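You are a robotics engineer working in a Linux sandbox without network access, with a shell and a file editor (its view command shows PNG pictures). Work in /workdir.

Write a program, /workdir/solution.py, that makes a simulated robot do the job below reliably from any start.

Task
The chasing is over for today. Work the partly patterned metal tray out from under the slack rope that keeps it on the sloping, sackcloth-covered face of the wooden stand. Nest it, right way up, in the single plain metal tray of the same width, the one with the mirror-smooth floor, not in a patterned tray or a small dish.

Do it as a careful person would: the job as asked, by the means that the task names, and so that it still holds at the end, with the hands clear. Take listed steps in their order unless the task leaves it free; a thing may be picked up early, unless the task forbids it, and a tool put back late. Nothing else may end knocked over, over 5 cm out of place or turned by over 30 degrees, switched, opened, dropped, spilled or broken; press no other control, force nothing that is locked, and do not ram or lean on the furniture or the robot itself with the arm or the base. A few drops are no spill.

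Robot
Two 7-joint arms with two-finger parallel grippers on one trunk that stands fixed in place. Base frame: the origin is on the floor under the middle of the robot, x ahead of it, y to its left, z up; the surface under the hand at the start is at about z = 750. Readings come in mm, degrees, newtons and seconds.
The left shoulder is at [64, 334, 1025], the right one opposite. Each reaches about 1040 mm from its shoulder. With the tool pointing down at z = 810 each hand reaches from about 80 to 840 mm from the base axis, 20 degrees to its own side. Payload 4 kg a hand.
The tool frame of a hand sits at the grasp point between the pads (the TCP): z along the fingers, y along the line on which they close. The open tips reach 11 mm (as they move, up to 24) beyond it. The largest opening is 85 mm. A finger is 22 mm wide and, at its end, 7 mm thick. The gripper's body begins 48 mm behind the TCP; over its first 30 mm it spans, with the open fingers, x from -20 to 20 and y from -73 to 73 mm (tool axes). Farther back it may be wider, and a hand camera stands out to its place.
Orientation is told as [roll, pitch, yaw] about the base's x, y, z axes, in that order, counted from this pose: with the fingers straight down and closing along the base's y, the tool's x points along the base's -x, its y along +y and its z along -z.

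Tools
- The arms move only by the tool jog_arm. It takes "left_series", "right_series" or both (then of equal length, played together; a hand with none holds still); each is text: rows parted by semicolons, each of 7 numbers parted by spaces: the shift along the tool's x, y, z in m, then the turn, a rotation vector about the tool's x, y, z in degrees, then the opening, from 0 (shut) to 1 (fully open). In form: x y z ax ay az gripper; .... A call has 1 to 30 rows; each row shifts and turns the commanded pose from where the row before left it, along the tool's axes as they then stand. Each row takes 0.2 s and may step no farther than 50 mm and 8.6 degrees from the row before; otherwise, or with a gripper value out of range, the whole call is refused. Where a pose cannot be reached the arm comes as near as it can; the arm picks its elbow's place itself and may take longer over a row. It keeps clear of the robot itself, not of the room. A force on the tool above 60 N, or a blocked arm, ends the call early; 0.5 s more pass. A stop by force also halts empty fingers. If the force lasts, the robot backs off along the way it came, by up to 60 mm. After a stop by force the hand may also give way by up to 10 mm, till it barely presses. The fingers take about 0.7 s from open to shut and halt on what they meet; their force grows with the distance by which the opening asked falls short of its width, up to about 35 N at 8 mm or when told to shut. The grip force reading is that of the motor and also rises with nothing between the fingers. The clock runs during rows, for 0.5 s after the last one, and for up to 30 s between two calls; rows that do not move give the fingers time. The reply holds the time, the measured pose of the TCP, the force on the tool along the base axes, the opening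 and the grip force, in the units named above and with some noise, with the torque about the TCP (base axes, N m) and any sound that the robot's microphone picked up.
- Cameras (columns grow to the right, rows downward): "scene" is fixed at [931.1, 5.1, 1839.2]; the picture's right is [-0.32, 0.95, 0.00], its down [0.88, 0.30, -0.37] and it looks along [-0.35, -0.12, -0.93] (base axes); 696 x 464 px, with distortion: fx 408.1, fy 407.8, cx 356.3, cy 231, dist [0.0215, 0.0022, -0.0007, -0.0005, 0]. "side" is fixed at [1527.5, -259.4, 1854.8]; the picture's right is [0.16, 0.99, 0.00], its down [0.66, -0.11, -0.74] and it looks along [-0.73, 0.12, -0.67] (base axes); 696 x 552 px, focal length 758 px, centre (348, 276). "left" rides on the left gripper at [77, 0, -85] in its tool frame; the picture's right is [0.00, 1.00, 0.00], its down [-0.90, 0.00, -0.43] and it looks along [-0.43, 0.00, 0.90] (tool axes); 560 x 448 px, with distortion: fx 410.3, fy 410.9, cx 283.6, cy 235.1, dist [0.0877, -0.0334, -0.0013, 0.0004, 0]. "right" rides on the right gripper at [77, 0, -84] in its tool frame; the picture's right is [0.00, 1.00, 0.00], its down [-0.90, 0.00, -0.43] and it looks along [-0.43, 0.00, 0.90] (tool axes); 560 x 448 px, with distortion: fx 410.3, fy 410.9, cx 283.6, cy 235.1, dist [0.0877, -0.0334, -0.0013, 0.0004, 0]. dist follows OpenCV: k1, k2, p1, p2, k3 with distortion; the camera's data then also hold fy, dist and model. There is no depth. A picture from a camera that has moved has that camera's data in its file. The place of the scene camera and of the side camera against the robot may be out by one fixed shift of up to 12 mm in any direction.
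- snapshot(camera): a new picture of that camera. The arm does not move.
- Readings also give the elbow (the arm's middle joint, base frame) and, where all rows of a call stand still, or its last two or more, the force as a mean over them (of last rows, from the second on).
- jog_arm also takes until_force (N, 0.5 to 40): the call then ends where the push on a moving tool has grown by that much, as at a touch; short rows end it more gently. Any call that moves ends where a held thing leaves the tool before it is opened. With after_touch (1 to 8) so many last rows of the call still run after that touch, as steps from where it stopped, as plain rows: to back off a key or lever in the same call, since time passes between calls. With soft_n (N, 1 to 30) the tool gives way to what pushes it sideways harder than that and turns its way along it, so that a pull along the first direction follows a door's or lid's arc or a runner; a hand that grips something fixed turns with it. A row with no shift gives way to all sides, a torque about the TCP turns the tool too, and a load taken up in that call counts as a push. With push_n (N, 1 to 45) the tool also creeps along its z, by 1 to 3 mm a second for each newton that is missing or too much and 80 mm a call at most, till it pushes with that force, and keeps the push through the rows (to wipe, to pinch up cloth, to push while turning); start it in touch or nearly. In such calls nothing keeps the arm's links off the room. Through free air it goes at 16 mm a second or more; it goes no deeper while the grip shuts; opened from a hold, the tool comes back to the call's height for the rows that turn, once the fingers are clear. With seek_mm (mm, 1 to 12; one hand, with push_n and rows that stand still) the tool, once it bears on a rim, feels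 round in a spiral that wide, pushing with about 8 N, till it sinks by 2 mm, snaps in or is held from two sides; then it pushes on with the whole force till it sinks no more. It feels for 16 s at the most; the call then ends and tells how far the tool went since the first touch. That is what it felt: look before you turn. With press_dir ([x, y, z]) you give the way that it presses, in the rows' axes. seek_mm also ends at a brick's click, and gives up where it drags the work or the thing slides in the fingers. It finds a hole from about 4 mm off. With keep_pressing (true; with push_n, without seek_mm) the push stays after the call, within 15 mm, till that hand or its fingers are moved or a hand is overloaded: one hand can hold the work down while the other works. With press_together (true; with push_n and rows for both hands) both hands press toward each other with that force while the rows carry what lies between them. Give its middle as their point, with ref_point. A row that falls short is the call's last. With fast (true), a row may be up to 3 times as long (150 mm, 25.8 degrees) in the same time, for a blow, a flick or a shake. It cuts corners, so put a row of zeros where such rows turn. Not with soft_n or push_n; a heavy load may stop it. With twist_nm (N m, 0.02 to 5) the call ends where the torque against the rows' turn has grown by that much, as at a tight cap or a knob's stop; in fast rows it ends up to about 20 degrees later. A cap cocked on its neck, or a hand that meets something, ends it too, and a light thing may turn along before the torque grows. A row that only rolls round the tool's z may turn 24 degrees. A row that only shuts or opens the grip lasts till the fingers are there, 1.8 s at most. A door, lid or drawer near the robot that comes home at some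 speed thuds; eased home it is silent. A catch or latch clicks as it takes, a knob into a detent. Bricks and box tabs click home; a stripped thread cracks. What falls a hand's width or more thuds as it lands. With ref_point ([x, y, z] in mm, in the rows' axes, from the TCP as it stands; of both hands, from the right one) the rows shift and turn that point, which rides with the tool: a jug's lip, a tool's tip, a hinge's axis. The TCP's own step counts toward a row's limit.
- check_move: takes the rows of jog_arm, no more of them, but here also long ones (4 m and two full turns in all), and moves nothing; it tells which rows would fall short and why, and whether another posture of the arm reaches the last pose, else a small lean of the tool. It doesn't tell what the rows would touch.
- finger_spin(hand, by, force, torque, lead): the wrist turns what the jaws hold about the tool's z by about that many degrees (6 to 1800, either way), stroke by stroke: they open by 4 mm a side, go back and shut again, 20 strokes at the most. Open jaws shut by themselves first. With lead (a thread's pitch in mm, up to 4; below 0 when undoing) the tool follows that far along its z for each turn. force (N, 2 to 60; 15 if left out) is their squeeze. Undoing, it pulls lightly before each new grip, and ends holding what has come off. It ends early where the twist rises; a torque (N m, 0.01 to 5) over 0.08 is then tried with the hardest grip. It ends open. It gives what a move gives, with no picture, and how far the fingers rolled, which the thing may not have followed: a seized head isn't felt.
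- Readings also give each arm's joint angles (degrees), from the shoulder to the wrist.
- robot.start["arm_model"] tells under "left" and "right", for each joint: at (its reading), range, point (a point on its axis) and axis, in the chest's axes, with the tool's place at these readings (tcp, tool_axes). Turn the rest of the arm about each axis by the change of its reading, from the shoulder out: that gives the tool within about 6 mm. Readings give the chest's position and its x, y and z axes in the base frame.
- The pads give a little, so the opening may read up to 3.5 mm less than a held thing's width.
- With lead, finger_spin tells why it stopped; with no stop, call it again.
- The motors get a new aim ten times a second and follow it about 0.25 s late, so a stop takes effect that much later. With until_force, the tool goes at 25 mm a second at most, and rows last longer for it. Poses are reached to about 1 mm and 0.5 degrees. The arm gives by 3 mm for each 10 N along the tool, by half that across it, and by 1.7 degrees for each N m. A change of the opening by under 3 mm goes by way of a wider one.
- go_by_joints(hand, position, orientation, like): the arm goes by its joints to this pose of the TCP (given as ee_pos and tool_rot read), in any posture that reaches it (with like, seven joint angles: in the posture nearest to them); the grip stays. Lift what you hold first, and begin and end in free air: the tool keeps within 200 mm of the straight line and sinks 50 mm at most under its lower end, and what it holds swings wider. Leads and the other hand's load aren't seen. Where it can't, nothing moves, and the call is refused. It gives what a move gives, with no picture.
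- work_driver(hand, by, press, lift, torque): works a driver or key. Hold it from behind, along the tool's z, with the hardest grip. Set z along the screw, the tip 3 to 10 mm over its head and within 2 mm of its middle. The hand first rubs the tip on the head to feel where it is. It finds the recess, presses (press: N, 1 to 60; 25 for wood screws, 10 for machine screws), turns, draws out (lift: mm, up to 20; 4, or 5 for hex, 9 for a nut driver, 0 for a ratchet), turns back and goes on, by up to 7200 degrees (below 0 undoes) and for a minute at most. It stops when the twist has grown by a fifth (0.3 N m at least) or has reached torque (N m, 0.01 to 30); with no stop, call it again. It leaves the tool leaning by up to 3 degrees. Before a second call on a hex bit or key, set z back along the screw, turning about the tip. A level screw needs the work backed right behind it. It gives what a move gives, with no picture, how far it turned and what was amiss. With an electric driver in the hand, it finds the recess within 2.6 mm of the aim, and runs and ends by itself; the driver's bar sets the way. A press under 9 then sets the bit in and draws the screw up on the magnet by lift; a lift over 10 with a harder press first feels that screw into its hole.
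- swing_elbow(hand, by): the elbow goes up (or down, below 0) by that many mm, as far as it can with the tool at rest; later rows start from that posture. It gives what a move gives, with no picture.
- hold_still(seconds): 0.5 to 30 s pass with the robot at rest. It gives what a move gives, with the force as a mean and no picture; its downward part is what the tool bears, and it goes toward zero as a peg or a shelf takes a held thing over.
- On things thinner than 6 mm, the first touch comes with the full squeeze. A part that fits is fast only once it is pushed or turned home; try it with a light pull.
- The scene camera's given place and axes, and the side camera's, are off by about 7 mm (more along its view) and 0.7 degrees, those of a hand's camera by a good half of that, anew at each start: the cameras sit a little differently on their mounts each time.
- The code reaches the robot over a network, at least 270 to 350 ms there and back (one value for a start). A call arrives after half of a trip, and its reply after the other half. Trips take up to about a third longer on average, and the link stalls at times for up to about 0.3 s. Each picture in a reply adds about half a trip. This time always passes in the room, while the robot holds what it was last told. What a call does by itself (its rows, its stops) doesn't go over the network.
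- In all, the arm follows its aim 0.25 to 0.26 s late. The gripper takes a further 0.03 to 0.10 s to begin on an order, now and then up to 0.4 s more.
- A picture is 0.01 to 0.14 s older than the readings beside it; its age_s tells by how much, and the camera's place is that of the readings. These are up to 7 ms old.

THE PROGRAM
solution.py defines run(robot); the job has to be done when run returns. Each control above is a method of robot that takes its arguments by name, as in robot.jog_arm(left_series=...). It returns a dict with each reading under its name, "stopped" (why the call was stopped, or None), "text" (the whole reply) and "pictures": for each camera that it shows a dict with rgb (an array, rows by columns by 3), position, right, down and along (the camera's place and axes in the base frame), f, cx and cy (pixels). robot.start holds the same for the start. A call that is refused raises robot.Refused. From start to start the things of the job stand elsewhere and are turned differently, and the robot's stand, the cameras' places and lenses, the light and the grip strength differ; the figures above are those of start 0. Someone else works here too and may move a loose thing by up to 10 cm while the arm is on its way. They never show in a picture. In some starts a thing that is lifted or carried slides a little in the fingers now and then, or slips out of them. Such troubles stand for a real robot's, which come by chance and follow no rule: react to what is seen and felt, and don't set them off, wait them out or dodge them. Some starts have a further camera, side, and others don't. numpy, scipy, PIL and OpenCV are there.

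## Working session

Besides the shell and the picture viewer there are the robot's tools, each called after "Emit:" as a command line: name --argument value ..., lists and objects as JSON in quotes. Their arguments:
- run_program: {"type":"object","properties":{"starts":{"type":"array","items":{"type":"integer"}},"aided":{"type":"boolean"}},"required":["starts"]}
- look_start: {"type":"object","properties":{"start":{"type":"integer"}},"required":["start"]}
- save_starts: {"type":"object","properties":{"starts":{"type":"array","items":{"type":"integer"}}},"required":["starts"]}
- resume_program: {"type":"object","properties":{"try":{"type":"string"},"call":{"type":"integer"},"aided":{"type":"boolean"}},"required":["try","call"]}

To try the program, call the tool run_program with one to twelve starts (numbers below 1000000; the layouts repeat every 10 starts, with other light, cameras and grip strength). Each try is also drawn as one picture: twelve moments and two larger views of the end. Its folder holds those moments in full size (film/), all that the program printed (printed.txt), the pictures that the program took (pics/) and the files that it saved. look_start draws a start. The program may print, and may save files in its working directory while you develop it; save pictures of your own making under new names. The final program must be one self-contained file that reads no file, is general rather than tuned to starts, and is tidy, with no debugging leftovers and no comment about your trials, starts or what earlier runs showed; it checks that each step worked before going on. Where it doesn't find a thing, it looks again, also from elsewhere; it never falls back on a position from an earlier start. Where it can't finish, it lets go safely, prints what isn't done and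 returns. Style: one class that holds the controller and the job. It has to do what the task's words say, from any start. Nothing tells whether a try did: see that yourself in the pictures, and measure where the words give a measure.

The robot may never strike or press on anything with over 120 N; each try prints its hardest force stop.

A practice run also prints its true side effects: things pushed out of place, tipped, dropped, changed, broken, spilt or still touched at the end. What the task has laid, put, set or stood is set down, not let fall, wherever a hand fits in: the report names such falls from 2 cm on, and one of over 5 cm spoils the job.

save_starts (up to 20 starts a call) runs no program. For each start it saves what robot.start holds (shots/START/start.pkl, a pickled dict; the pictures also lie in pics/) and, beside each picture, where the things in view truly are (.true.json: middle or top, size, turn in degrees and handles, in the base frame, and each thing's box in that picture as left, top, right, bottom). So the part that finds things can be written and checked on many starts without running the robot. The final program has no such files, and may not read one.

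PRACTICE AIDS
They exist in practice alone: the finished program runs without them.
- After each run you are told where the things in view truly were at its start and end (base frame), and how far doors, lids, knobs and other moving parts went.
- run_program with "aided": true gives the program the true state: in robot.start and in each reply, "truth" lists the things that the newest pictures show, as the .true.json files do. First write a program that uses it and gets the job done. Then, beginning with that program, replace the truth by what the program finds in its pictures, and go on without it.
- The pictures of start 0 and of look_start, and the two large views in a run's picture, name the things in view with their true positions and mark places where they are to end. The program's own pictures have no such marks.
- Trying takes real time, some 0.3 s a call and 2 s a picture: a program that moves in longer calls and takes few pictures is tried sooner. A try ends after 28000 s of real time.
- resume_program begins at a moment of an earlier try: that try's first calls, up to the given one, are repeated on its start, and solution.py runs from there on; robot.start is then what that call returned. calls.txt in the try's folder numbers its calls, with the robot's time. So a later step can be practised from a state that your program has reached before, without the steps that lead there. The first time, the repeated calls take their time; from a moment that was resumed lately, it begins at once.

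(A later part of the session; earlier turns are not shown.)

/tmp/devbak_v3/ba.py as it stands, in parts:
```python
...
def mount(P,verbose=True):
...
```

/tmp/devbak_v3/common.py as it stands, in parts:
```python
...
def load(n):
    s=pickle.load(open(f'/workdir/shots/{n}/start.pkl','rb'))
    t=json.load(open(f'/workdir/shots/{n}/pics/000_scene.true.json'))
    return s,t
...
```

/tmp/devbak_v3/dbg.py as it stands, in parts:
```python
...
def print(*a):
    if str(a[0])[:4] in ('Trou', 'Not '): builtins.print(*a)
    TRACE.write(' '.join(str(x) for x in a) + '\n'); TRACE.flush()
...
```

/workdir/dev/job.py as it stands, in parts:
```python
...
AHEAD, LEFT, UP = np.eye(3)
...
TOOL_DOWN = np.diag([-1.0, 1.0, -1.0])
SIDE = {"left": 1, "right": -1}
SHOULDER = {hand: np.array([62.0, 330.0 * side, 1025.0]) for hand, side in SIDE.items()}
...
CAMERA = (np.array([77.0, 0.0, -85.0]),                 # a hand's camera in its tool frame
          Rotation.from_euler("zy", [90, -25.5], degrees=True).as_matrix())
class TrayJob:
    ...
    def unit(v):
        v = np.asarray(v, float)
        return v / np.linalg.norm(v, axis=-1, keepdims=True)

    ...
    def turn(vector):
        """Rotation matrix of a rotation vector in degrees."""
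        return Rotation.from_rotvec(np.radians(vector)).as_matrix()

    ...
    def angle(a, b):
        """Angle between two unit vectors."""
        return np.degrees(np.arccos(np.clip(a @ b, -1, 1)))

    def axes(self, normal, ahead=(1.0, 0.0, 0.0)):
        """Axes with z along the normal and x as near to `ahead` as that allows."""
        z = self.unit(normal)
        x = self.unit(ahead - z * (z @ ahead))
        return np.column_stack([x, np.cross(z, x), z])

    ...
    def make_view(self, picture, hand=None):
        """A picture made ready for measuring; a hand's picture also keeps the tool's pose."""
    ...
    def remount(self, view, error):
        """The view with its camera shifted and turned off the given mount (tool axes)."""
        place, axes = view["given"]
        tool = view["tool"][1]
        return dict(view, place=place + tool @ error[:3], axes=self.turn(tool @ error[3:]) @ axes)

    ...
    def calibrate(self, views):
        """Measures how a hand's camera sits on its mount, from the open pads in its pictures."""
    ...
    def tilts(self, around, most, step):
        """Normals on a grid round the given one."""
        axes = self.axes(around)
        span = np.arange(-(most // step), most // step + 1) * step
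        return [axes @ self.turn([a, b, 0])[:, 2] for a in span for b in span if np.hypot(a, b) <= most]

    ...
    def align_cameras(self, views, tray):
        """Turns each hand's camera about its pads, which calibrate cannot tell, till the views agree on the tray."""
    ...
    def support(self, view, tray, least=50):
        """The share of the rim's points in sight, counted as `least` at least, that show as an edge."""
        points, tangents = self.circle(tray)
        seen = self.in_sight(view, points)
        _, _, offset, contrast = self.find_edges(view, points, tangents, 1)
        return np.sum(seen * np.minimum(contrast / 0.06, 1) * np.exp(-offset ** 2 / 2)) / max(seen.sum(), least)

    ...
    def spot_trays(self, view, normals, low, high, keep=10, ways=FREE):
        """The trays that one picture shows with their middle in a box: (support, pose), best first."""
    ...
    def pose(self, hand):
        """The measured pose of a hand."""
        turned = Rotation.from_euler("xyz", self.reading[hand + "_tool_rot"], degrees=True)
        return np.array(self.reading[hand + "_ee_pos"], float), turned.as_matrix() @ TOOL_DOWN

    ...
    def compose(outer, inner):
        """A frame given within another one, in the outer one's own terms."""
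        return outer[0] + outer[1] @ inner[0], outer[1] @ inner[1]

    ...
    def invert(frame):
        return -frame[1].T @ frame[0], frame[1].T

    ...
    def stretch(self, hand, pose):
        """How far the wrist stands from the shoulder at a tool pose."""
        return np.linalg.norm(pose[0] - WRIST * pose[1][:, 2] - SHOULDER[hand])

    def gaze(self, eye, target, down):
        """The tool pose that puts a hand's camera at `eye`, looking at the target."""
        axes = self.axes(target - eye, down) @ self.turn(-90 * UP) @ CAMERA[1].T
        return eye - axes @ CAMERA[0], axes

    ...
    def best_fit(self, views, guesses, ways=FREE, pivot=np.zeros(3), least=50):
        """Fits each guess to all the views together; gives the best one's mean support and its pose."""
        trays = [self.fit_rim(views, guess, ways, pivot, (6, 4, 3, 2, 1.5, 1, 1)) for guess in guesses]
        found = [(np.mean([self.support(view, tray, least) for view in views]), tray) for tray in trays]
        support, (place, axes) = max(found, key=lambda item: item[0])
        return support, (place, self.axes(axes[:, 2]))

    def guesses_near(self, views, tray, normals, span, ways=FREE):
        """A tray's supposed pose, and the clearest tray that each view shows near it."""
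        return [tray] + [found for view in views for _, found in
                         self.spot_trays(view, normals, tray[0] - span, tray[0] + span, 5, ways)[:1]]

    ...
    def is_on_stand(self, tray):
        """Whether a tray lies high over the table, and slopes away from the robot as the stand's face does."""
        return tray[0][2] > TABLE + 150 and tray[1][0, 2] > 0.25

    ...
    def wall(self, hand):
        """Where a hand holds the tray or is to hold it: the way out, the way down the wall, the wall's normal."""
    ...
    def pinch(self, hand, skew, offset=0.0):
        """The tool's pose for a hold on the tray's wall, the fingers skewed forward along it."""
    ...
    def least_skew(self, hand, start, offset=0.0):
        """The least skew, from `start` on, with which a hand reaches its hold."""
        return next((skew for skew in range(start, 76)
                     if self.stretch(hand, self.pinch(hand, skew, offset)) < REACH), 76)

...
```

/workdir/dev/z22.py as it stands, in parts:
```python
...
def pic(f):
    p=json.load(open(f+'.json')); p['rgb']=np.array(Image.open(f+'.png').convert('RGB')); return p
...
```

Emit:
run_program --starts '[182641]' --aided true

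```text
start 182641: the program ran to its end; ended at 131 s after 73 calls; force stops 0; side effects: none; picture: runs/035_start182641/film.png
truly, at the start (base frame, mm): part-chased metal tray middle [887.0, -266.0, 1020.0], turned 90.0 degrees; plain metal tray middle [400.0, -375.0, 767.0], turned 88.0 degrees; petal-patterned metal dish middle [627.0, 6.0, 806.0], turned 170.0 degrees; petal-patterned metal dish middle [627.0, 6.0, 801.0], turned 130.0 degrees; petal-patterned metal dish middle [628.0, 7.0, 796.0], turned 90.0 degrees; petal-patterned metal dish middle [628.0, 7.0, 791.0], turned 150.0 degrees; petal-patterned metal dish middle [629.0, 7.0, 786.0], turned 110.0 degrees; petal-patterned metal dish middle [629.0, 7.0, 781.0], turned 170.0 degrees; petal-patterned metal dish middle [629.0, 7.0, 776.0], turned 130.0 degrees; petal-patterned metal dish middle [630.0, 8.0, 771.0], turned 90.0 degrees
truly, at the end (base frame, mm): part-chased metal tray middle [400.0, -375.0, 772.0], turned 93.0 degrees; plain metal tray middle [400.0, -375.0, 767.0], turned 88.0 degrees; crescent punch middle [420.0, -830.0, 756.0], turned -180.0 degrees; petal-patterned metal dish middle [627.0, 6.0, 806.0], turned 170.0 degrees; green-banded liner punch middle [420.0, -910.0, 756.0], turned 178.0 degrees
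```

```bash
cd /workdir; cp dev/sol_v4.py solution.py; d=$(ls -d runs/*_start182641 | tail -1); echo $d; cut -c1-210 $d/trace.txt | sed -n 11,32p
```

```text
runs/035_start182641
#11 travel go l t24 [709, -139, 1299] [2, 59, 145] [0.5, -0.6, -0.5] M0.02 85.1 0.2 [37, 33, 5, 42, -8, 46, 4]  
#12 measure_work_tray left 
#13 travel jo l t27 [791, -79, 1188] [56, 48, -168] [0.4, -0.6, -0.7] M0.02 85.1 0.0 [8, 42, -24, 57, -38, 27, 24]  
#14 measure_work_tray left 
#15 travel go r t38 [702, -395, 1303] [-33, 48, 158] [0.3, 0.6, -0.2] M0.02 85.0 0.0 [-29, 17, -13, 65, -33, 56, 19]  
#16 measure_work_tray right 
#17 travel jo r t41 [789, -464, 1201] [-55, 28, 151] [0.4, -0.2, 0.5] M0.05 85.0 0.1 [-35, 48, -16, 34, -44, 77, 14]  
#18 measure_work_tray right 
FIT measure_work_tray 0.67 [ 895.5 -262.5 1032.3] [27.9  7.1]
REL work_tr t41 [-0.9 -2.   0.6] tilt 30/30 w85.1 g0 F[0 0 0] M0.03 w85.0 g0 F[0 0 0] M0.05 
#19 slip_over jo r t48 [908, -412, 1093] [-37, 26, 137] [-0.4, 0.3, 1.2] M0.04 17.2 0.2 [-12, 56, 4, 23, -27, 63, -17]  
#20 slip_over jo r t52 [888, -408, 1062] [-35, 20, 140] [0.6, -0.5, -0.1] M0.04 17.2 0.1 [-14, 57, 2, 25, -28, 66, -15]  
#21 slip_over jo r t55 [884, -396, 1052] [-35, 19, 142] [0.1, -0.1, 2.2] M0.08 17.2 0.0 [-13, 58, 1, 25, -28, 68, -15] stopped in row 12 (right hand): the force on the tool changed by as much as was asked; the 
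#22 slip_over jo r t56 [885, -396, 1052] [-35, 19, 142] [-0.3, -0.7, 1.6] M0.06 17.2 0.1 [-13, 58, 2, 24, -28, 69, -16]  
#23 set_grip jo r t58 [886, -396, 1051] [-35, 19, 141] [0.19, -1.25, 0.2] M0.08 4.2 34.4 [-13, 58, 2, 24, -28, 68, -16]  
REL take    t58 [0.7 0.  1.8] tilt 29/30 w85.1 g0 F[-1  1  0] M0.05 w4.2 g34 F[ 0 -1 -2] M0.08 
#24 add_hand jo r t61 [897, -392, 1068] [-40, 27, 141] [0.5, 0.5, -3.4] M0.35 4.2 34.8 [-14, 52, -3, 39, -31, 52, -4]  
REL bring   t61 [ 0.9 -1.1  0.9] tilt 21/22 w85.1 g0 F[0 1 0] M0.03 w4.2 g35 F[ 0  0 -3] M0.35 
#25 measure_work_tray right [('part-', [901.0, -261.0, 1035.0], 21), ('plain', [400.0, -375.0, 767.0], 1)]
#26 travel jo l t64 [730, -122, 1318] [5, 59, 149] [0.1, -0.9, 0.1] M0.04 85.1 0.0 [34, 36, 4, 33, -8, 52, 3]  
#27 measure_work_tray left 
#28 travel jo l t66 [813, -57, 1210] [56, 48, -168] [0.2, 0.1, 0.5] M0.04 85.1 0.2 [8, 44, -21, 49, -36, 35, 20]  
```

```bash
cd /workdir/dev; cat > z26.py <<'E'
from z22 import *
import z25
L=pickle.load(open('/workdir/runs/035_start182641/log.pkl','rb'))
M={}
for t,c,r in L[1:]:
    if c in SIDE:
        J=TrayJob(Rb); J.reading=r; v=J.make_view(r['pictures'][c],c)
        M.setdefault(c,[]).append(J.compose(J.invert(v['tool']),(v['place'],v['axes'])))
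M={c:(np.mean([m[0] for m in M[c]],0),Rotation.from_matrix([m[1] for m in M[c]]).mean().as_matrix()) for c in M}
print({c:M[c][0] for c in M})
d='/workdir/runs/032_start182641'
def hv2(J,f):
    p=pic(d+'/pics/'+f); h=f.split('_')[-1]
    cam=np.array(p['position']),Rotation.from_matrix(np.column_stack([p['right'],p['down'],p['along']])).as_matrix()
    P,A=J.compose(cam,J.invert(M[h]))
    J.reading={h+'_ee_pos':P,h+'_tool_rot':Rotation.from_matrix(A@TOOL_DOWN).as_euler('xyz',degrees=True),h+'_gripper_width':85.1}
    return J.make_view(p,h)
J=TrayJob(Rb)
V=[hv2(J,n) for n in ['014_left','016_left','019_right','021_right']]
V0=[hv2(J,n) for n in ['006_left','010_left','007_right','011_right']]
for h in SIDE: J.calibrate([v for v in V0+V if v['hand']==h])
print(J.mount)
V=[J.remount(v,J.mount[v['hand']]) for v in V]
sv=J.make_view(pic(d+'/pics/008_scene'))
sloping = [n for n in J.tilts(J.turn(30 * LEFT)[:, 2], 32, 8) if 17 < J.angle(n, UP) < 43]
f=J.spot_trays(sv, sloping, [600, -550, 900], [1050, 550, 1150],16)
guess=sorted([x for x in f if J.is_on_stand(x[1])],key=lambda x:-J.support(sv,x[1],130))[0][1]
s,tr=J.best_fit(V,J.guesses_near(V,guess,J.tilts(guess[1][:,2],8,4),120)); t2=J.align_cameras(V,tr)
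print(guess[0],'%.2f'%s,tr[0],tr[1][:,2],t2[0],t2[1][:,2])
J.tray=t2;hand='right'; skew=J.least_skew(hand,45); _,down,normal=J.wall(hand)
for o in (-31*down+25*UP,-31*down-normal,-15*down-normal):
    k=J.least_skew(hand,skew,o); p=J.pinch(hand,k,o); print(k,p[0],Rotation.from_matrix(p[1]@TOOL_DOWN).as_euler('xyz',degrees=True))
print('tool at 021',V[3]['tool'][0],Rotation.from_matrix(V[3]['tool'][1]@TOOL_DOWN).as_euler('xyz',degrees=True))
eye=guess[0]+np.array([-90,-270,250]); g=J.gaze(eye,guess[0],SHOULDER['right']-eye); print('aimed',g[0],Rotation.from_matrix(g[1]@TOOL_DOWN).as_euler('xyz',degrees=True),J.stretch('right',g))
E
python3 z26.py | tail -9
```

```text
actual [15.47  0.01] [14.68  0.  ]
{'left': array([ 76.43,  -0.64, -84.61]), 'right': array([ 76.95,  -0.55, -85.15])}
{'left': array([ 2.82, -0.81,  8.63, -0.2 ,  0.01, -0.03]), 'right': array([-5.31,  0.73,  1.59,  0.11,  0.2 , -0.19])}
[ 883.24 -276.76 1028.41] 0.76 [ 894.15 -264.18 1031.64] [0.49 0.12 0.86] [ 894.57 -263.9  1030.43] [0.48 0.12 0.87]
66 [ 906.06 -414.7  1091.69] [-37.8   25.32 136.  ]
62 [ 894.27 -419.18 1070.1 ] [-36.73  22.14 138.65]
60 [ 889.44 -409.04 1059.49] [-36.27  20.53 139.92]
tool at 021 [ 788.27 -463.65 1199.65] [-54.82  27.5  150.6 ]
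aimed [ 787.42 -463.82 1199.42] [-54.83  27.52 150.7 ] 699.9396225340834
```

```bash
cd /workdir; cat > solution.py <<'E'
def run(robot):
    r = robot.start
    print(r["t"], r["right_ee_pos"], r["right_tool_rot"], r["right_joint angles"], r["right_gripper_width"], r["left_ee_pos"], r["left_tool_rot"], r["stopped"])
    s = robot.snapshot(camera="right")
    print(list(s.keys()), s["text"][:300], s["pictures"]["right"]["position"], s["pictures"]["right"].get("age_s"))
    r = robot.hold_still(seconds=1)
    print(r["right_ee_pos"], r["right_tool_rot"], r["right_joint angles"], r["right_force"])
E
```

```text
(no output)
```

Emit:
resume_program --try "runs/032_start182641" --call 17

```text
start 182641: the program ran to its end; ended at 43 s after 2 calls; force stops 0; side effects: none; picture: runs/036_start182641/film.png
truly, at the start (base frame, mm): part-chased metal tray middle [887.0, -266.0, 1020.0], turned 90.0 degrees; plain metal tray middle [400.0, -375.0, 767.0], turned 88.0 degrees; petal-patterned metal dish middle [627.0, 6.0, 806.0], turned 170.0 degrees; petal-patterned metal dish middle [627.0, 6.0, 801.0], turned 130.0 degrees; petal-patterned metal dish middle [628.0, 7.0, 796.0], turned 90.0 degrees; petal-patterned metal dish middle [628.0, 7.0, 791.0], turned 150.0 degrees; petal-patterned metal dish middle [629.0, 7.0, 786.0], turned 110.0 degrees; petal-patterned metal dish middle [629.0, 7.0, 781.0], turned 170.0 degrees; petal-patterned metal dish middle [629.0, 7.0, 776.0], turned 130.0 degrees; petal-patterned metal dish middle [630.0, 8.0, 771.0], turned 90.0 degrees
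truly, at the end (base frame, mm): part-chased metal tray middle [887.0, -266.0, 1020.0], turned 90.0 degrees; plain metal tray middle [400.0, -375.0, 767.0], turned 88.0 degrees; slack keeper rope middle [831.0, -348.0, 953.0]; sackcloth cover middle [908.0, -286.0, 991.0], its own corners [[1118.0, -498.0, 890.0], [1105.0, -136.0, 846.0], [674.0, -131.0, 1101.0], [674.0, -402.0, 1139.0]], 87% lying open; water bottle middle [817.0, 151.0, 892.0], turned 110.0 degrees; petal-patterned metal dish middle [627.0, 6.0, 806.0], turned 170.0 degrees; petal-patterned metal dish middle [627.0, 6.0, 801.0], turned 130.0 degrees; petal-patterned metal dish middle [628.0, 7.0, 796.0], turned 90.0 degrees; petal-patterned metal dish middle [628.0, 7.0, 791.0], turned 150.0 degrees; petal-patterned metal dish middle [629.0, 7.0, 786.0], turned 110.0 degrees
41.0 [788.3, -463.7, 1200.3] [-54.9, 27.5, 150.6] [-34.8, 47.7, -14.8, 34.3, -44.5, 76.9, 13.9] 85.0 [790.4, -78.5, 1188.9] [55.0, 48.5, -169.2] None
['stopped', 'text', 'taken', 'pictures'] taken [ 793.9 -546.2 1279. ] 0.015
[788.6, -463.9, 1199.4] [-54.8, 27.5, 150.6] [-34.8, 47.7, -14.7, 34.6, -44.5, 76.7, 14.0] [-0.1, 0.5, -0.6]
```

```bash
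cd /workdir; cp dev/sol_v4.py solution.py; cmp solution.py runs/032_start182641/solution.py && echo restored; cat runs/032_start182641/pics/021_right.json; ls -a runs/032_start182641
```

```text
restored
{"position": [793.8, -546.3, 1279.1], "right": [0.0457, -0.6871, -0.7251], "down": [-0.97, 0.1428, -0.1966], "along": [0.2387, 0.7123, -0.66], "f": 410.3, "cx": 283.6, "cy": 235.1, "fy": 410.9, "dist": [0.0877, -0.0334, -0.0013, 0.0004, 0], "model": "radial", "age_s": 0.032}.
..
calls.txt
film
film.png
pics
printed.txt
solution.py
```

```bash
cd /workdir/dev; cat > z27.py <<'E'
from z22 import *
J=TrayJob(Rb); hand='right'
act=(np.array([900.0,-406.2,1091.7]),Rotation.from_euler('xyz',[-38.3,23.8,137.1],degrees=True).as_matrix()@TOOL_DOWN)
print('stretch',J.stretch(hand,act))
def f(v):
    J.tray=(v[:3],J.axes([v[3],v[4],1])); _,down,n=J.wall(hand)
    p=J.pinch(hand,v[5],-31*down+25*UP)
    return np.r_[p[0]-act[0],Rotation.from_matrix(p[1].T@act[1]).as_rotvec(degrees=True)]
v=least_squares(f,[894,-264,1031,.55,.14,65]).x; print(v[:3],J.unit([v[3],v[4],1]),v[5])
f(v); _,down,n=J.wall(hand); print([(k,round(J.stretch(hand,J.pinch(hand,k,-31*down+25*UP)),1)) for k in range(60,68)])
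E
python3 z27.py
```

```text
stretch 714.140077456281
[ 888.4  -254.32 1031.75] [0.47 0.11 0.87] 64.01764110750315
[(60, np.float64(734.7)), (61, np.float64(729.5)), (62, np.float64(724.4)), (63, np.float64(719.3)), (64, np.float64(714.2)), (65, np.float64(709.2)), (66, np.float64(704.2)), (67, np.float64(699.2))]
```

```bash
cd /workdir/dev; cat > z28.py <<'E'
from z22 import *
from multiprocessing import Pool
cv2.setNumThreads(1)
M={'left':np.array([76.43,-0.64,-84.61]),'right':np.array([76.95,-0.55,-85.15])}
L=pickle.load(open('/workdir/runs/035_start182641/log.pkl','rb'))
M={}
for t,c,r in L[1:]:
    if c in SIDE:
        J=TrayJob(Rb); J.reading=r; v=J.make_view(r['pictures'][c],c)
        M.setdefault(c,[]).append(J.compose(J.invert(v['tool']),(v['place'],v['axes'])))
M={c:(np.median([m[0] for m in M[c]],0),Rotation.from_matrix([m[1] for m in M[c]]).mean().as_matrix()) for c in M}
d='/workdir/runs/032_start182641'
def hv2(J,f,rng):
    p=pic(d+'/pics/'+f); h=f.split('_')[-1]
    cam=np.array(p['position']),Rotation.from_matrix(np.column_stack([p['right'],p['down'],p['along']])).as_matrix()
    P,A=J.compose(cam,J.invert(M[h]))
    J.reading={h+'_ee_pos':P+rng.normal(0,.4,3),h+'_tool_rot':Rotation.from_matrix(A@TOOL_DOWN).as_euler('xyz',degrees=True)+rng.normal(0,.06,3),h+'_gripper_width':85.1+rng.normal(0,.12)}
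    return J.make_view(p,h)
def one(seed):
    rng=np.random.default_rng(seed); J=TrayJob(Rb)
    V=[hv2(J,n,rng) for n in ['014_left','016_left','019_right','021_right']]
    V0=[hv2(J,n,rng) for n in ['006_left','010_left','007_right','011_right']]
    for h in SIDE: J.calibrate([v for v in V0+V if v['hand']==h])
    m=dict(J.mount); V=[J.remount(v,J.mount[v['hand']]) for v in V]
    guess=(np.array([883.24,-276.76,1028.41]),J.axes([.48,.12,.87]))
    s,tr=J.best_fit(V,J.guesses_near(V,guess,J.tilts(guess[1][:,2],8,4),120)); t2=J.align_cameras(V,tr)
    V=[J.remount(v,J.mount[v['hand']]) for v in V]
    return seed,m['left'][:3],m['right'][:3],'%.2f'%s,tr[0],t2[0],np.array([J.support(v,t2) for v in V])
if __name__=='__main__':
    with Pool(2) as P:
        for r in P.map(one,range(20)): print(*r)
E
OMP_NUM_THREADS=1 python3 z28.py
```

```text
0 [ 3.3  -0.59  9.02] [-5.62  1.29  1.92] 0.77 [ 894.03 -264.42 1031.12] [ 894.56 -263.98 1030.41] [0.8  0.81 0.76 0.77]
1 [ 3.   -0.69  8.96] [-5.09  0.34  1.77] 0.74 [ 894.09 -264.2  1031.83] [ 894.84 -264.03 1030.54] [0.8  0.81 0.76 0.78]
2 [ 3.06 -0.47  8.92] [-4.96  0.22  1.84] 0.78 [ 894.41 -264.15 1031.11] [ 894.96 -263.97 1030.46] [0.8  0.8  0.77 0.79]
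3 [ 3.14 -1.25  8.52] [-5.87  0.42  1.53] 0.65 [ 895.11 -265.7  1031.94] [ 895.97 -264.79 1030.68] [0.79 0.77 0.81 0.72]
4 [3.   0.1  8.73] [-5.05  1.08  1.62] 0.74 [ 894.6  -263.91 1031.97] [ 894.56 -263.71 1030.93] [0.74 0.81 0.82 0.72]
5 [ 3.44 -0.69  8.55] [-5.14  1.37  1.89] 0.75 [ 895.33 -263.51 1031.59] [ 895.08 -263.26 1030.64] [0.74 0.8  0.82 0.76]
6 [ 3.66 -0.91  8.04] [-5.79  0.33  1.48] 0.68 [ 894.68 -263.68 1030.56] [ 895.34 -264.23 1030.15] [0.78 0.75 0.75 0.8 ]
7 [ 3.2  -0.53  9.34] [-5.22  1.64  1.7 ] 0.71 [ 893.55 -263.65 1032.64] [ 894.81 -264.14 1030.46] [0.8  0.81 0.76 0.78]
8 [ 3.22 -0.42  7.17] [-5.47  0.89  1.82] 0.73 [ 894.96 -262.72 1032.87] [ 894.62 -262.9  1031.26] [0.79 0.8  0.75 0.79]
9 [ 2.96 -0.66  8.78] [-5.06  0.87  1.8 ] 0.72 [ 894.04 -263.6  1031.58] [ 894.65 -263.7  1030.49] [0.79 0.81 0.76 0.79]
10 [ 2.6  -0.14  9.12] [-5.58  1.01  1.51] 0.73 [ 894.24 -263.98 1031.3 ] [ 894.73 -264.17 1030.31] [0.8  0.81 0.77 0.79]
11 [ 3.74 -0.68  8.38] [-6.2   1.22  1.9 ] 0.64 [ 895.32 -262.95 1032.45] [ 895.54 -263.78 1030.63] [0.76 0.79 0.83 0.7 ]
12 [ 3.82 -0.81  8.6 ] [-5.77  0.94  1.47] 0.63 [ 893.54 -263.4  1031.03] [ 895.06 -264.04 1030.63] [0.76 0.78 0.83 0.71]
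13 [ 3.94 -0.69  9.16] [-5.09  1.47  1.75] 0.62 [ 893.34 -263.27 1030.79] [ 894.15 -264.1  1030.81] [0.75 0.82 0.76 0.79]
14 [ 2.59 -0.52  8.72] [-5.2   0.72  1.84] 0.75 [ 893.76 -264.18 1032.  ] [ 894.62 -264.06 1030.5 ] [0.8  0.81 0.76 0.77]
15 [ 3.55 -0.43  8.45] [-4.51  1.73  1.68] 0.73 [ 893.26 -263.71 1032.28] [ 893.8  -263.99 1031.06] [0.77 0.8  0.79 0.78]
16 [ 3.21 -0.56  8.3 ] [-5.03  0.83  2.01] 0.75 [ 893.82 -264.1  1032.05] [ 894.38 -263.66 1030.82] [0.79 0.81 0.76 0.78]
17 [ 2.64 -0.83  9.1 ] [-5.14  0.62  1.53] 0.74 [ 894.95 -264.77 1031.35] [ 895.08 -264.39 1030.31] [0.79 0.81 0.78 0.79]
18 [3.8  0.08 8.92] [-5.15  0.99  1.82] 0.74 [ 894.13 -263.5  1031.45] [ 894.78 -263.63 1030.82] [0.78 0.81 0.75 0.79]
19 [ 3.28 -1.74  8.7 ] [-5.65  0.52  2.23] 0.67 [ 895.45 -265.23 1031.17] [ 896.19 -264.46 1030.51] [0.8  0.77 0.81 0.71]
```

```bash
cd /workdir/dev; cat > z29.py <<'E'
from z22 import *
rows=[]
for f in sorted(glob.glob('/workdir/runs/0[23]*/log.pkl'))[-30:]:
    L=pickle.load(open(f,'rb')); J=TrayJob(Rb); J.reading=L[0][2]; M={}
    for h in SIDE:
        v=J.make_view(L[0][2]['pictures'][h],h); M[h]=J.compose(J.invert(v['tool']),(v['place'],v['axes']))
    o=[]
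    for t,c,r in L[1:]:
        if c in SIDE:
            J.reading=r; v=J.make_view(r['pictures'][c],c); m=J.compose(J.invert(v['tool']),(v['place'],v['axes']))
            o.append('%.1f/%.2f'%(np.linalg.norm(m[0]-M[c][0]),np.degrees(Rotation.from_matrix(m[1].T@M[c][1]).magnitude())))
    print(f.split('/')[-2],M['left'][0].round(1),M['right'][0].round(1),*o[2:9])
E
python3 z29.py | tail -22
```

```text
021_start305 [ 76.5   0.9 -83.7] [ 77.    0.7 -85.5] 1.0/0.23 0.2/0.02 0.3/0.04 0.7/0.30 2.0/0.24 3.0/0.20 1.5/0.21
022_start311 [ 78.2   0.3 -83.6] [ 77.4   0.2 -85.7] 0.6/0.09 0.4/0.02 0.5/0.05 1.0/0.06 3.8/0.29 3.3/0.33 0.8/0.10
022_start314 [ 75.9   0.5 -83.6] [ 76.4   0.1 -85.6] 1.3/0.09 1.5/0.08 0.5/0.04 0.3/0.06 1.5/0.06 1.5/0.08 2.0/0.10
022_start316 [ 77.5   1.  -83.4] [ 76.3   0.4 -83.8] 0.7/0.25 0.3/0.01 0.5/0.05 0.2/0.26 3.2/0.24 3.3/0.24 1.0/0.23
022_start319 [ 75.6   0.7 -83.5] [ 76.3   0.6 -85.5] 2.2/0.08 2.0/0.07 0.5/0.02 0.3/0.06 2.1/0.11 2.2/0.06 2.6/0.11
023_start321 [ 77.3  -1.1 -83.6] [ 77.   -0.6 -85.4] 1.3/0.14 0.4/0.15 0.3/0.12 1.4/0.04 3.1/0.52 1.7/0.16 1.4/0.14
023_start323 [ 75.7   0.4 -83.2] [ 76.6   0.6 -85.6] 1.8/0.07 0.3/0.02 0.3/0.11 1.6/0.12 2.4/0.09 2.3/0.12 1.7/0.13
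023_start324 [ 78.3   0.8 -83.5] [ 77.3   0.  -85.9] 0.5/0.12 0.6/0.14 0.3/0.02 0.5/0.03 1.0/0.03 3.8/0.09 3.9/0.22
026_start321 [ 77.3  -1.1 -83.6] [ 77.   -0.6 -85.4] 0.5/0.12 0.3/0.15 2.5/0.12 2.2/0.14 1.2/0.06 0.8/0.04 1.0/0.05
026_start324 [ 78.3   0.8 -83.5] [ 77.3   0.  -85.9] 0.4/0.01 0.5/0.15 4.1/0.08 5.5/0.17 0.4/0.08 0.9/0.08 3.7/0.12
026_start331 [ 77.9  -0.1 -83.7] [ 77.2  -0.3 -85.2] 0.3/0.01 0.4/0.21 2.2/0.05 2.5/0.04 0.5/0.03 0.5/0.06 0.4/0.01
026_start334 [ 77.5  -1.  -83.6] [ 76.9  -0.6 -85.4] 0.5/0.02 0.1/0.07 2.8/0.14 2.4/0.11 1.1/0.16 0.9/0.20 2.2/0.63
027_start341 [ 78.3   0.7 -83.4] [ 77.5   0.2 -85.4] 0.4/0.02 0.5/0.22 3.3/0.26 3.1/0.24 1.1/0.25 1.9/0.30 0.3/0.05
027_start344 [ 76.6   0.6 -83.7] [ 77.    0.4 -85.4] 0.3/0.10 0.3/0.04 1.4/0.19 3.1/0.21 1.2/0.08 1.8/0.10 2.0/0.20
027_start354 [ 77.2  -1.  -84.1] [ 77.   -0.4 -85.5] 0.3/0.01 0.6/0.14 2.4/0.10 2.1/0.12 1.0/0.09 0.9/0.03 1.8/0.04
029_start324 [ 78.3   0.8 -83.5] [ 77.3   0.  -85.9] 0.5/0.01 0.7/0.10 3.8/0.08 5.0/0.17 0.3/0.11 1.2/0.10 4.3/0.39
029_start331 [ 77.9  -0.1 -83.7] [ 77.2  -0.3 -85.2] 0.3/0.01 0.4/0.21 2.3/0.12 2.4/0.07 0.5/0.06 0.5/0.12 0.4/0.07
029_start341 [ 78.3   0.7 -83.4] [ 77.5   0.2 -85.4] 0.4/0.02 0.3/0.22 3.3/0.28 3.8/0.25 1.1/0.21 1.6/0.25 1.1/0.20
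029_start361 [ 75.9  -1.1 -83.3] [ 76.2  -0.3 -85.7] 0.7/0.13 0.3/0.19 1.9/0.09 0.8/0.07 2.3/0.14 1.9/0.09 2.5/0.45
029_start364 [ 77.2   0.9 -83.5] [ 77.1   0.5 -85.2] 0.4/0.04 0.4/0.03 2.6/0.08 2.6/0.12 1.4/0.13 1.5/0.17 3.0/0.07
029_start366 [ 78.4   0.5 -83.3] [ 77.5  -0.2 -85.3] 0.4/0.02 0.9/0.13 3.6/0.11 4.3/0.05 0.6/0.15 0.8/0.16 3.7/0.13
035_start182641 [ 77.3   1.  -84.1] [ 77.    0.4 -85.3] 0.5/0.03 0.3/0.10 2.7/0.10 3.0/0.19 0.9/0.11 1.1/0.15 1.1/0.06
```

```bash
cd /workdir/dev; cat > z30.py <<'E'
from z22 import *
for f in sys.argv[1:]:
    L=pickle.load(open('/workdir/runs/'+f+'/log.pkl','rb')); J=TrayJob(Rb)
    print(f)
    for h in SIDE:
      for t,c,r in [(0,h,L[0][2])]+L[1:]:
        if c==h:
            J.reading=r; v=J.make_view(r['pictures'][c],c); m=J.compose(J.invert(v['tool']),(v['place'],v['axes']))
            print('  ',h[0],t,'tool',v['tool'][0].round(),'mount',m[0].round(1),'base diff',(v['tool'][1]@(m[0]-[77,0,-85])).round(1),Rotation.from_matrix(m[1]@CAMERA[1].T).as_rotvec(degrees=True).round(2))
E
python3 z30.py 026_start324 035_start182641 | cut -c1-170
```

```text
026_start324
   l 0 tool [ 374.  268. 1162.] mount [ 78.3   0.8 -83.5] base diff [-1.3  0.8 -1.5] [-0.06  0.01  0.05]
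   l 5 search_views tool [ 381.  340. 1252.] mount [ 78.2   0.3 -83.5] base diff [-1.2  0.3 -1.5] [-0.07  0.01  0.05]
   l 9 search_views tool [ 381.  340. 1252.] mount [ 78.2   0.4 -83.4] base diff [-1.2  0.4 -1.6] [-0.07  0.01  0.04]
   l 12 measure_work_tray tool [ 704.  350. 1299.] mount [ 75.1  -1.  -85.2] base diff [-1.2  0.7 -1.7] [-0.    0.02  0.11]
   l 14 measure_work_tray tool [ 789.  417. 1197.] mount [ 74.7  -2.9 -85.5] base diff [-1.8  1.3 -3. ] [0.11 0.   0.03]
   l 25 measure_work_tray tool [ 899.  376. 1056.] mount [ 75.7  -1.3 -85. ] base diff [-1.  -0.  -1.6] [ 0.03 -0.05  0.02]
   l 39 measure_held_tray tool [ 565.  217. 1202.] mount [ 76.7  -1.2 -85.2] base diff [-0.4  0.6 -1. ] [ 0.   -0.04  0.34]
   l 43 measure_plain_tray tool [ 425.  190. 1076.] mount [ 76.   -1.  -84.4] base diff [-1.   0.2 -1.2] [ 0.13 -0.08  0.02]
   l 46 plain_tray_stayed tool [426. 187. 876.] mount [ 75.1  -1.2 -84.8] base diff [-1.9  0.5 -1.1] [-0.   -0.01  0.04]
   l 55 measure_work_tray tool [ 423.  271. 1009.] mount [ 75.4  -1.3 -84.1] base diff [-1.6  0.1 -1.6] [ 0.02 -0.06  0.01]
   r 0 tool [ 367.  -84. 1162.] mount [ 77.3   0.  -85.9] base diff [-0.3  0.   0.9] [-0.07  0.03  0.09]
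   r 6 search_views tool [ 381. -340. 1250.] mount [ 77.3   0.4 -85.6] base diff [-0.3  0.4  0.6] [0.05 0.11 0.06]
   r 10 search_views tool [ 381. -340. 1250.] mount [ 77.3   0.4 -85.6] base diff [-0.3  0.4  0.6] [0.05 0.11 0.07]
   r 16 measure_work_tray tool [ 710.   94. 1296.] mount [ 77.4  -0.2 -85.5] base diff [-0.3 -0.   0.7] [-0.04  0.1   0.1 ]
   r 18 measure_work_tray tool [ 792.   32. 1187.] mount [ 77.4  -0.3 -85. ] base diff [0.1 0.1 0.5] [-0.02  0.04  0.03]
   r 27 measure_work_tray tool [ 734.  106. 1339.] mount [ 77.6  -0.6 -85.7] base diff [-0.6  0.3  0.9] [0.07 0.06 0.08]
   r 29 measure_work_tray tool [ 813.   43. 1231.] mount [ 77.3  -0.5 -84.9] base diff [-0.   0.4  0.5] [-0.    0.    0.05]
   r 40 measure_held_tray tool [ 574.  -56. 1201.] mount [ 76.6  -1.5 -85.4] base diff [-0.6  1.1  1. ] [0.04 0.05 0.06]
   r 44 measure_plain_tray tool [ 437.  -94. 1078.] mount [ 76.3  -0.6 -85.3] base diff [-0.7  0.2  0.6] [0.05 0.05 0.02]
   r 47 plain_tray_stayed tool [440. -96. 880.] mount [ 76.4  -0.9 -85. ] base diff [-0.6  0.6  0.7] [0.05 0.01 0.05]
   r 56 measure_work_tray tool [ 447. -175. 1012.] mount [ 76.4  -0.8 -85.2] base diff [-0.6  0.4  0.7] [0.08 0.11 0.05]
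035_start182641
   l 0 tool [ 458.  -36. 1162.] mount [ 77.3   1.  -84.1] base diff [-0.3  1.  -0.9] [-0.03  0.04 -0.09]
   l 5 search_views tool [ 378.  340. 1250.] mount [ 77.4   1.  -83.6] base diff [-0.4  1.  -1.4] [-0.01  0.03 -0.06]
   l 9 search_views tool [ 378.  340. 1250.] mount [ 77.4   1.  -83.6] base diff [-0.4  1.  -1.4] [-0.01  0.03 -0.07]
   l 12 measure_work_tray tool [ 709. -139. 1299.] mount [ 75.3  -0.6 -85. ] base diff [-0.4  0.9 -1.5] [-0.01 -0.01 -0.01]
   l 14 measure_work_tray tool [ 791.  -79. 1188.] mount [ 75.8  -1.5 -84.9] base diff [ 0.   0.7 -1.7] [ 0.07 -0.09 -0.01]
   l 27 measure_work_tray tool [ 730. -122. 1318.] mount [ 75.5  -0.4 -84.8] base diff [-0.3  0.6 -1.4] [-0.07 -0.04 -0.02]
   l 29 measure_work_tray tool [ 813.  -57. 1210.] mount [ 76.3  -1.  -85.3] base diff [-0.2  0.8 -1. ] [ 0.12 -0.05  0.03]
   l 39 measure_held_tray tool [ 578. -110. 1203.] mount [ 77.4  -0.7 -84.9] base diff [ 0.3  0.7 -0.3] [ 0.09 -0.05 -0.01]
   l 43 measure_plain_tray tool [ 397. -239. 1078.] mount [ 76.2  -1.4 -84.4] base diff [-0.8  0.5 -1.5] [-0.01  0.07 -0.08]
   l 46 plain_tray_stayed tool [ 398. -238.  877.] mount [ 76.2  -1.7 -84.9] base diff [-0.9  1.  -1.3] [-0.01  0.12 -0.09]
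   l 55 measure_work_tray tool [ 402. -157. 1004.] mount [ 76.8  -1.3 -84.8] base diff [-0.2  0.7 -1.1] [ 0.05 -0.01 -0.03]
   r 0 tool [ 367. -401. 1162.] mount [ 77.    0.4 -85.3] base diff [0.  0.4 0.3] [-0.03  0.03 -0.08]
   r 6 search_views tool [ 380. -341. 1250.] mount [ 77.2   0.  -85.3] base diff [-0.2  0.   0.3] [-0.01  0.05  0.02]
   r 10 search_views tool [ 380. -341. 1250.] mount [ 77.2   0.1 -85.3] base diff [-0.2  0.1  0.3] [-0.01  0.05  0.02]
   r 16 measure_work_tray tool [ 702. -395. 1303.] mount [ 76.9  -0.5 -85.5] base diff [-0.4  0.3  0.4] [ 0.04 -0.   -0.01]
   r 18 measure_work_tray tool [ 789. -464. 1201.] mount [ 76.8  -0.6 -85.4] base diff [-0.5  0.3  0.6] [-0.06  0.04  0.07]
   r 25 measure_work_tray tool [ 897. -392. 1068.] mount [ 77.   -0.6 -85.7] base diff [-0.3  0.3  0.8] [-0.05  0.03 -0.03]
   r 40 measure_held_tray tool [ 576. -380. 1197.] mount [ 77.2  -0.6 -84.4] base diff [0.6 0.5 0.3] [ 0.09 -0.02  0.1 ]
   r 44 measure_plain_tray tool [ 399. -514. 1078.] mount [ 76.6  -1.1 -84.9] base diff [-0.3  0.8  0.8] [-0.06 -0.07 -0.01]
   r 47 plain_tray_stayed tool [ 400. -512.  876.] mount [ 77.   -1.  -84.9] base diff [-0.   0.8  0.7] [-0.01 -0.04 -0.04]
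   r 56 measure_work_tray tool [ 400. -592. 1002.] mount [ 76.6  -0.7 -84.9] base diff [-0.4  0.5  0.4] [ 0.05 -0.05 -0.01]
```

```bash
cd /workdir/dev; cat > z31.py <<'E'
from z22 import *
o=[]
for f in sorted(glob.glob('/workdir/runs/0[123]*/log.pkl')):
    L=pickle.load(open(f,'rb')); J=TrayJob(Rb)
    if len(L)<18: continue
    row=[]
    for h in SIDE:
        A=[];b=[];Rs=[]
        for t,c,r in [(0,h,L[0][2])]+L[1:]:
            if c==h:
                J.reading=r; v=J.make_view(r['pictures'][c],c); P,R=J.pose(h)
                A.append(np.c_[R,np.eye(3)]); b.append(v['place']-P); Rs.append(Rotation.from_matrix(R.T@v['axes']@CAMERA[1].T).as_rotvec(degrees=True))
        A=np.vstack(A);b=np.concatenate(b); x=least_squares(lambda x:A@x-b,np.r_[77,0,-85,0,0,0],loss='soft_l1',f_scale=.3).x; row+=[*x,*np.median(Rs,0)]
    o.append(row)
o=np.array(o); print(len(o)); print(np.median(o,0)); print(o.std(0))
E
python3 z31.py
sed -e 's/^def hv2(J,f,rng):/M={h:CAMERA for h in SIDE}; B={"left":np.array([-.35,.9,-1.3]),"right":np.array([-.3,.25,.45])}\ndef hv2(J,f,rng):/' -e 's/P+rng.normal(0,.4,3)/P-B[h]+rng.normal(0,.25,3)/' z28.py > z32.py; OMP_NUM_THREADS=1 python3 z32.py
```

```text
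51
[ 76.86  -0.01 -84.6   -0.23   0.52  -1.05   0.     0.02  -0.01  76.84   0.07 -84.58  -0.     0.1    0.92   0.     0.01   0.  ]
[2.32 0.3  3.58 2.46 1.03 3.56 0.03 0.04 0.04 0.25 0.13 0.49 0.46 0.46 0.34 0.03 0.03 0.04]
0 [  2.    -1.05 -12.38] [-4.7   0.77  1.36] 0.61 [ 895.59 -260.15 1027.22] [ 893.6  -261.85 1030.87] [0.59 0.47 0.8  0.78]
1 [ 0.16 -3.95  5.36] [-5.71  0.19  1.85] 0.63 [ 896.73 -265.76 1035.26] [ 894.39 -262.97 1030.7 ] [0.73 0.79 0.79 0.74]
2 [ 1.41 -3.59  5.54] [-5.22  0.75  1.8 ] 0.70 [ 895.07 -262.74 1033.46] [ 893.87 -262.1  1030.55] [0.75 0.8  0.8  0.77]
3 [ 4.96 -0.03  4.74] [-5.11  0.93  1.32] 0.73 [ 894.13 -262.33 1032.09] [ 893.9  -260.99 1031.66] [0.8  0.76 0.82 0.78]
4 [ 3.96 -0.78  4.52] [-6.23  0.83  2.  ] 0.72 [ 894.87 -262.54 1033.64] [ 894.36 -262.19 1032.43] [0.76 0.76 0.79 0.77]
5 [ 2.18 -2.34 -2.87] [-5.1   1.27  1.86] 0.60 [ 895.63 -260.97 1029.86] [ 894.5  -262.34 1031.11] [0.61 0.51 0.82 0.75]
6 [ 0.82 -2.25  5.82] [-5.49  0.22  1.7 ] 0.69 [ 896.34 -261.97 1032.33] [ 894.15 -262.05 1030.64] [0.74 0.79 0.8  0.77]
7 [  3.58  -1.8  -11.76] [-6.13  0.36  1.91] 0.51 [ 896.95 -261.4  1029.64] [ 895.95 -260.64 1029.1 ] [0.59 0.4  0.75 0.74]
8 [  3.28   0.   -13.32] [-6.35  0.26  1.97] 0.57 [ 897.37 -260.83 1030.36] [ 896.01 -261.23 1031.54] [0.57 0.46 0.79 0.77]
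9 [  1.55   0.18 -11.77] [-5.89 -0.29  1.84] 0.52 [ 897.6  -259.31 1028.2 ] [ 895.77 -260.57 1031.47] [0.58 0.41 0.81 0.75]
10 [ 0.04 -2.2   5.95] [-4.94  0.73  1.42] 0.59 [ 896.98 -263.74 1033.02] [ 894.27 -262.92 1030.72] [0.73 0.79 0.81 0.77]
11 [  3.74  -1.43 -12.53] [-5.42  0.34  1.66] 0.54 [ 896.02 -261.46 1029.37] [ 894.73 -261.61 1031.08] [0.59 0.43 0.82 0.75]
12 [  2.91  -0.65 -15.63] [-5.88 -0.25  1.73] 0.55 [ 897.71 -261.02 1028.13] [ 896.   -260.66 1031.66] [0.61 0.37 0.81 0.75]
13 [ 1.77 -2.65  6.79] [-5.45  0.62  2.01] 0.73 [ 895.24 -262.22 1032.02] [ 894.99 -262.69 1030.36] [0.79 0.78 0.8  0.77]
14 [ 3.72 -0.3   5.09] [-4.64  0.48  1.82] 0.72 [ 893.29 -262.19 1031.57] [ 892.81 -261.29 1031.74] [0.78 0.8  0.73 0.75]
15 [ 3.46 -0.31  4.81] [-5.46  0.21  1.8 ] 0.72 [ 894.46 -262.95 1033.12] [ 893.14 -262.33 1032.24] [0.78 0.78 0.8  0.76]
16 [ 3.72 -1.3   4.25] [-5.84 -0.21  2.04] 0.69 [ 895.15 -263.09 1031.49] [ 893.56 -262.58 1031.26] [0.79 0.73 0.76 0.75]
17 [  2.61  -0.71 -11.75] [-4.42  0.9   1.47] 0.57 [ 897.04 -258.75 1026.04] [ 894.89 -260.29 1029.47] [0.57 0.45 0.76 0.76]
18 [4.09 0.75 4.74] [-5.9  -0.1   1.94] 0.72 [ 895.43 -260.5  1031.37] [ 893.24 -261.15 1032.21] [0.78 0.79 0.79 0.77]
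19 [ 3.25 -1.73  3.89] [-5.51  0.65  2.03] 0.65 [ 897.03 -264.43 1034.28] [ 895.67 -261.55 1032.14] [0.75 0.76 0.81 0.75]
```

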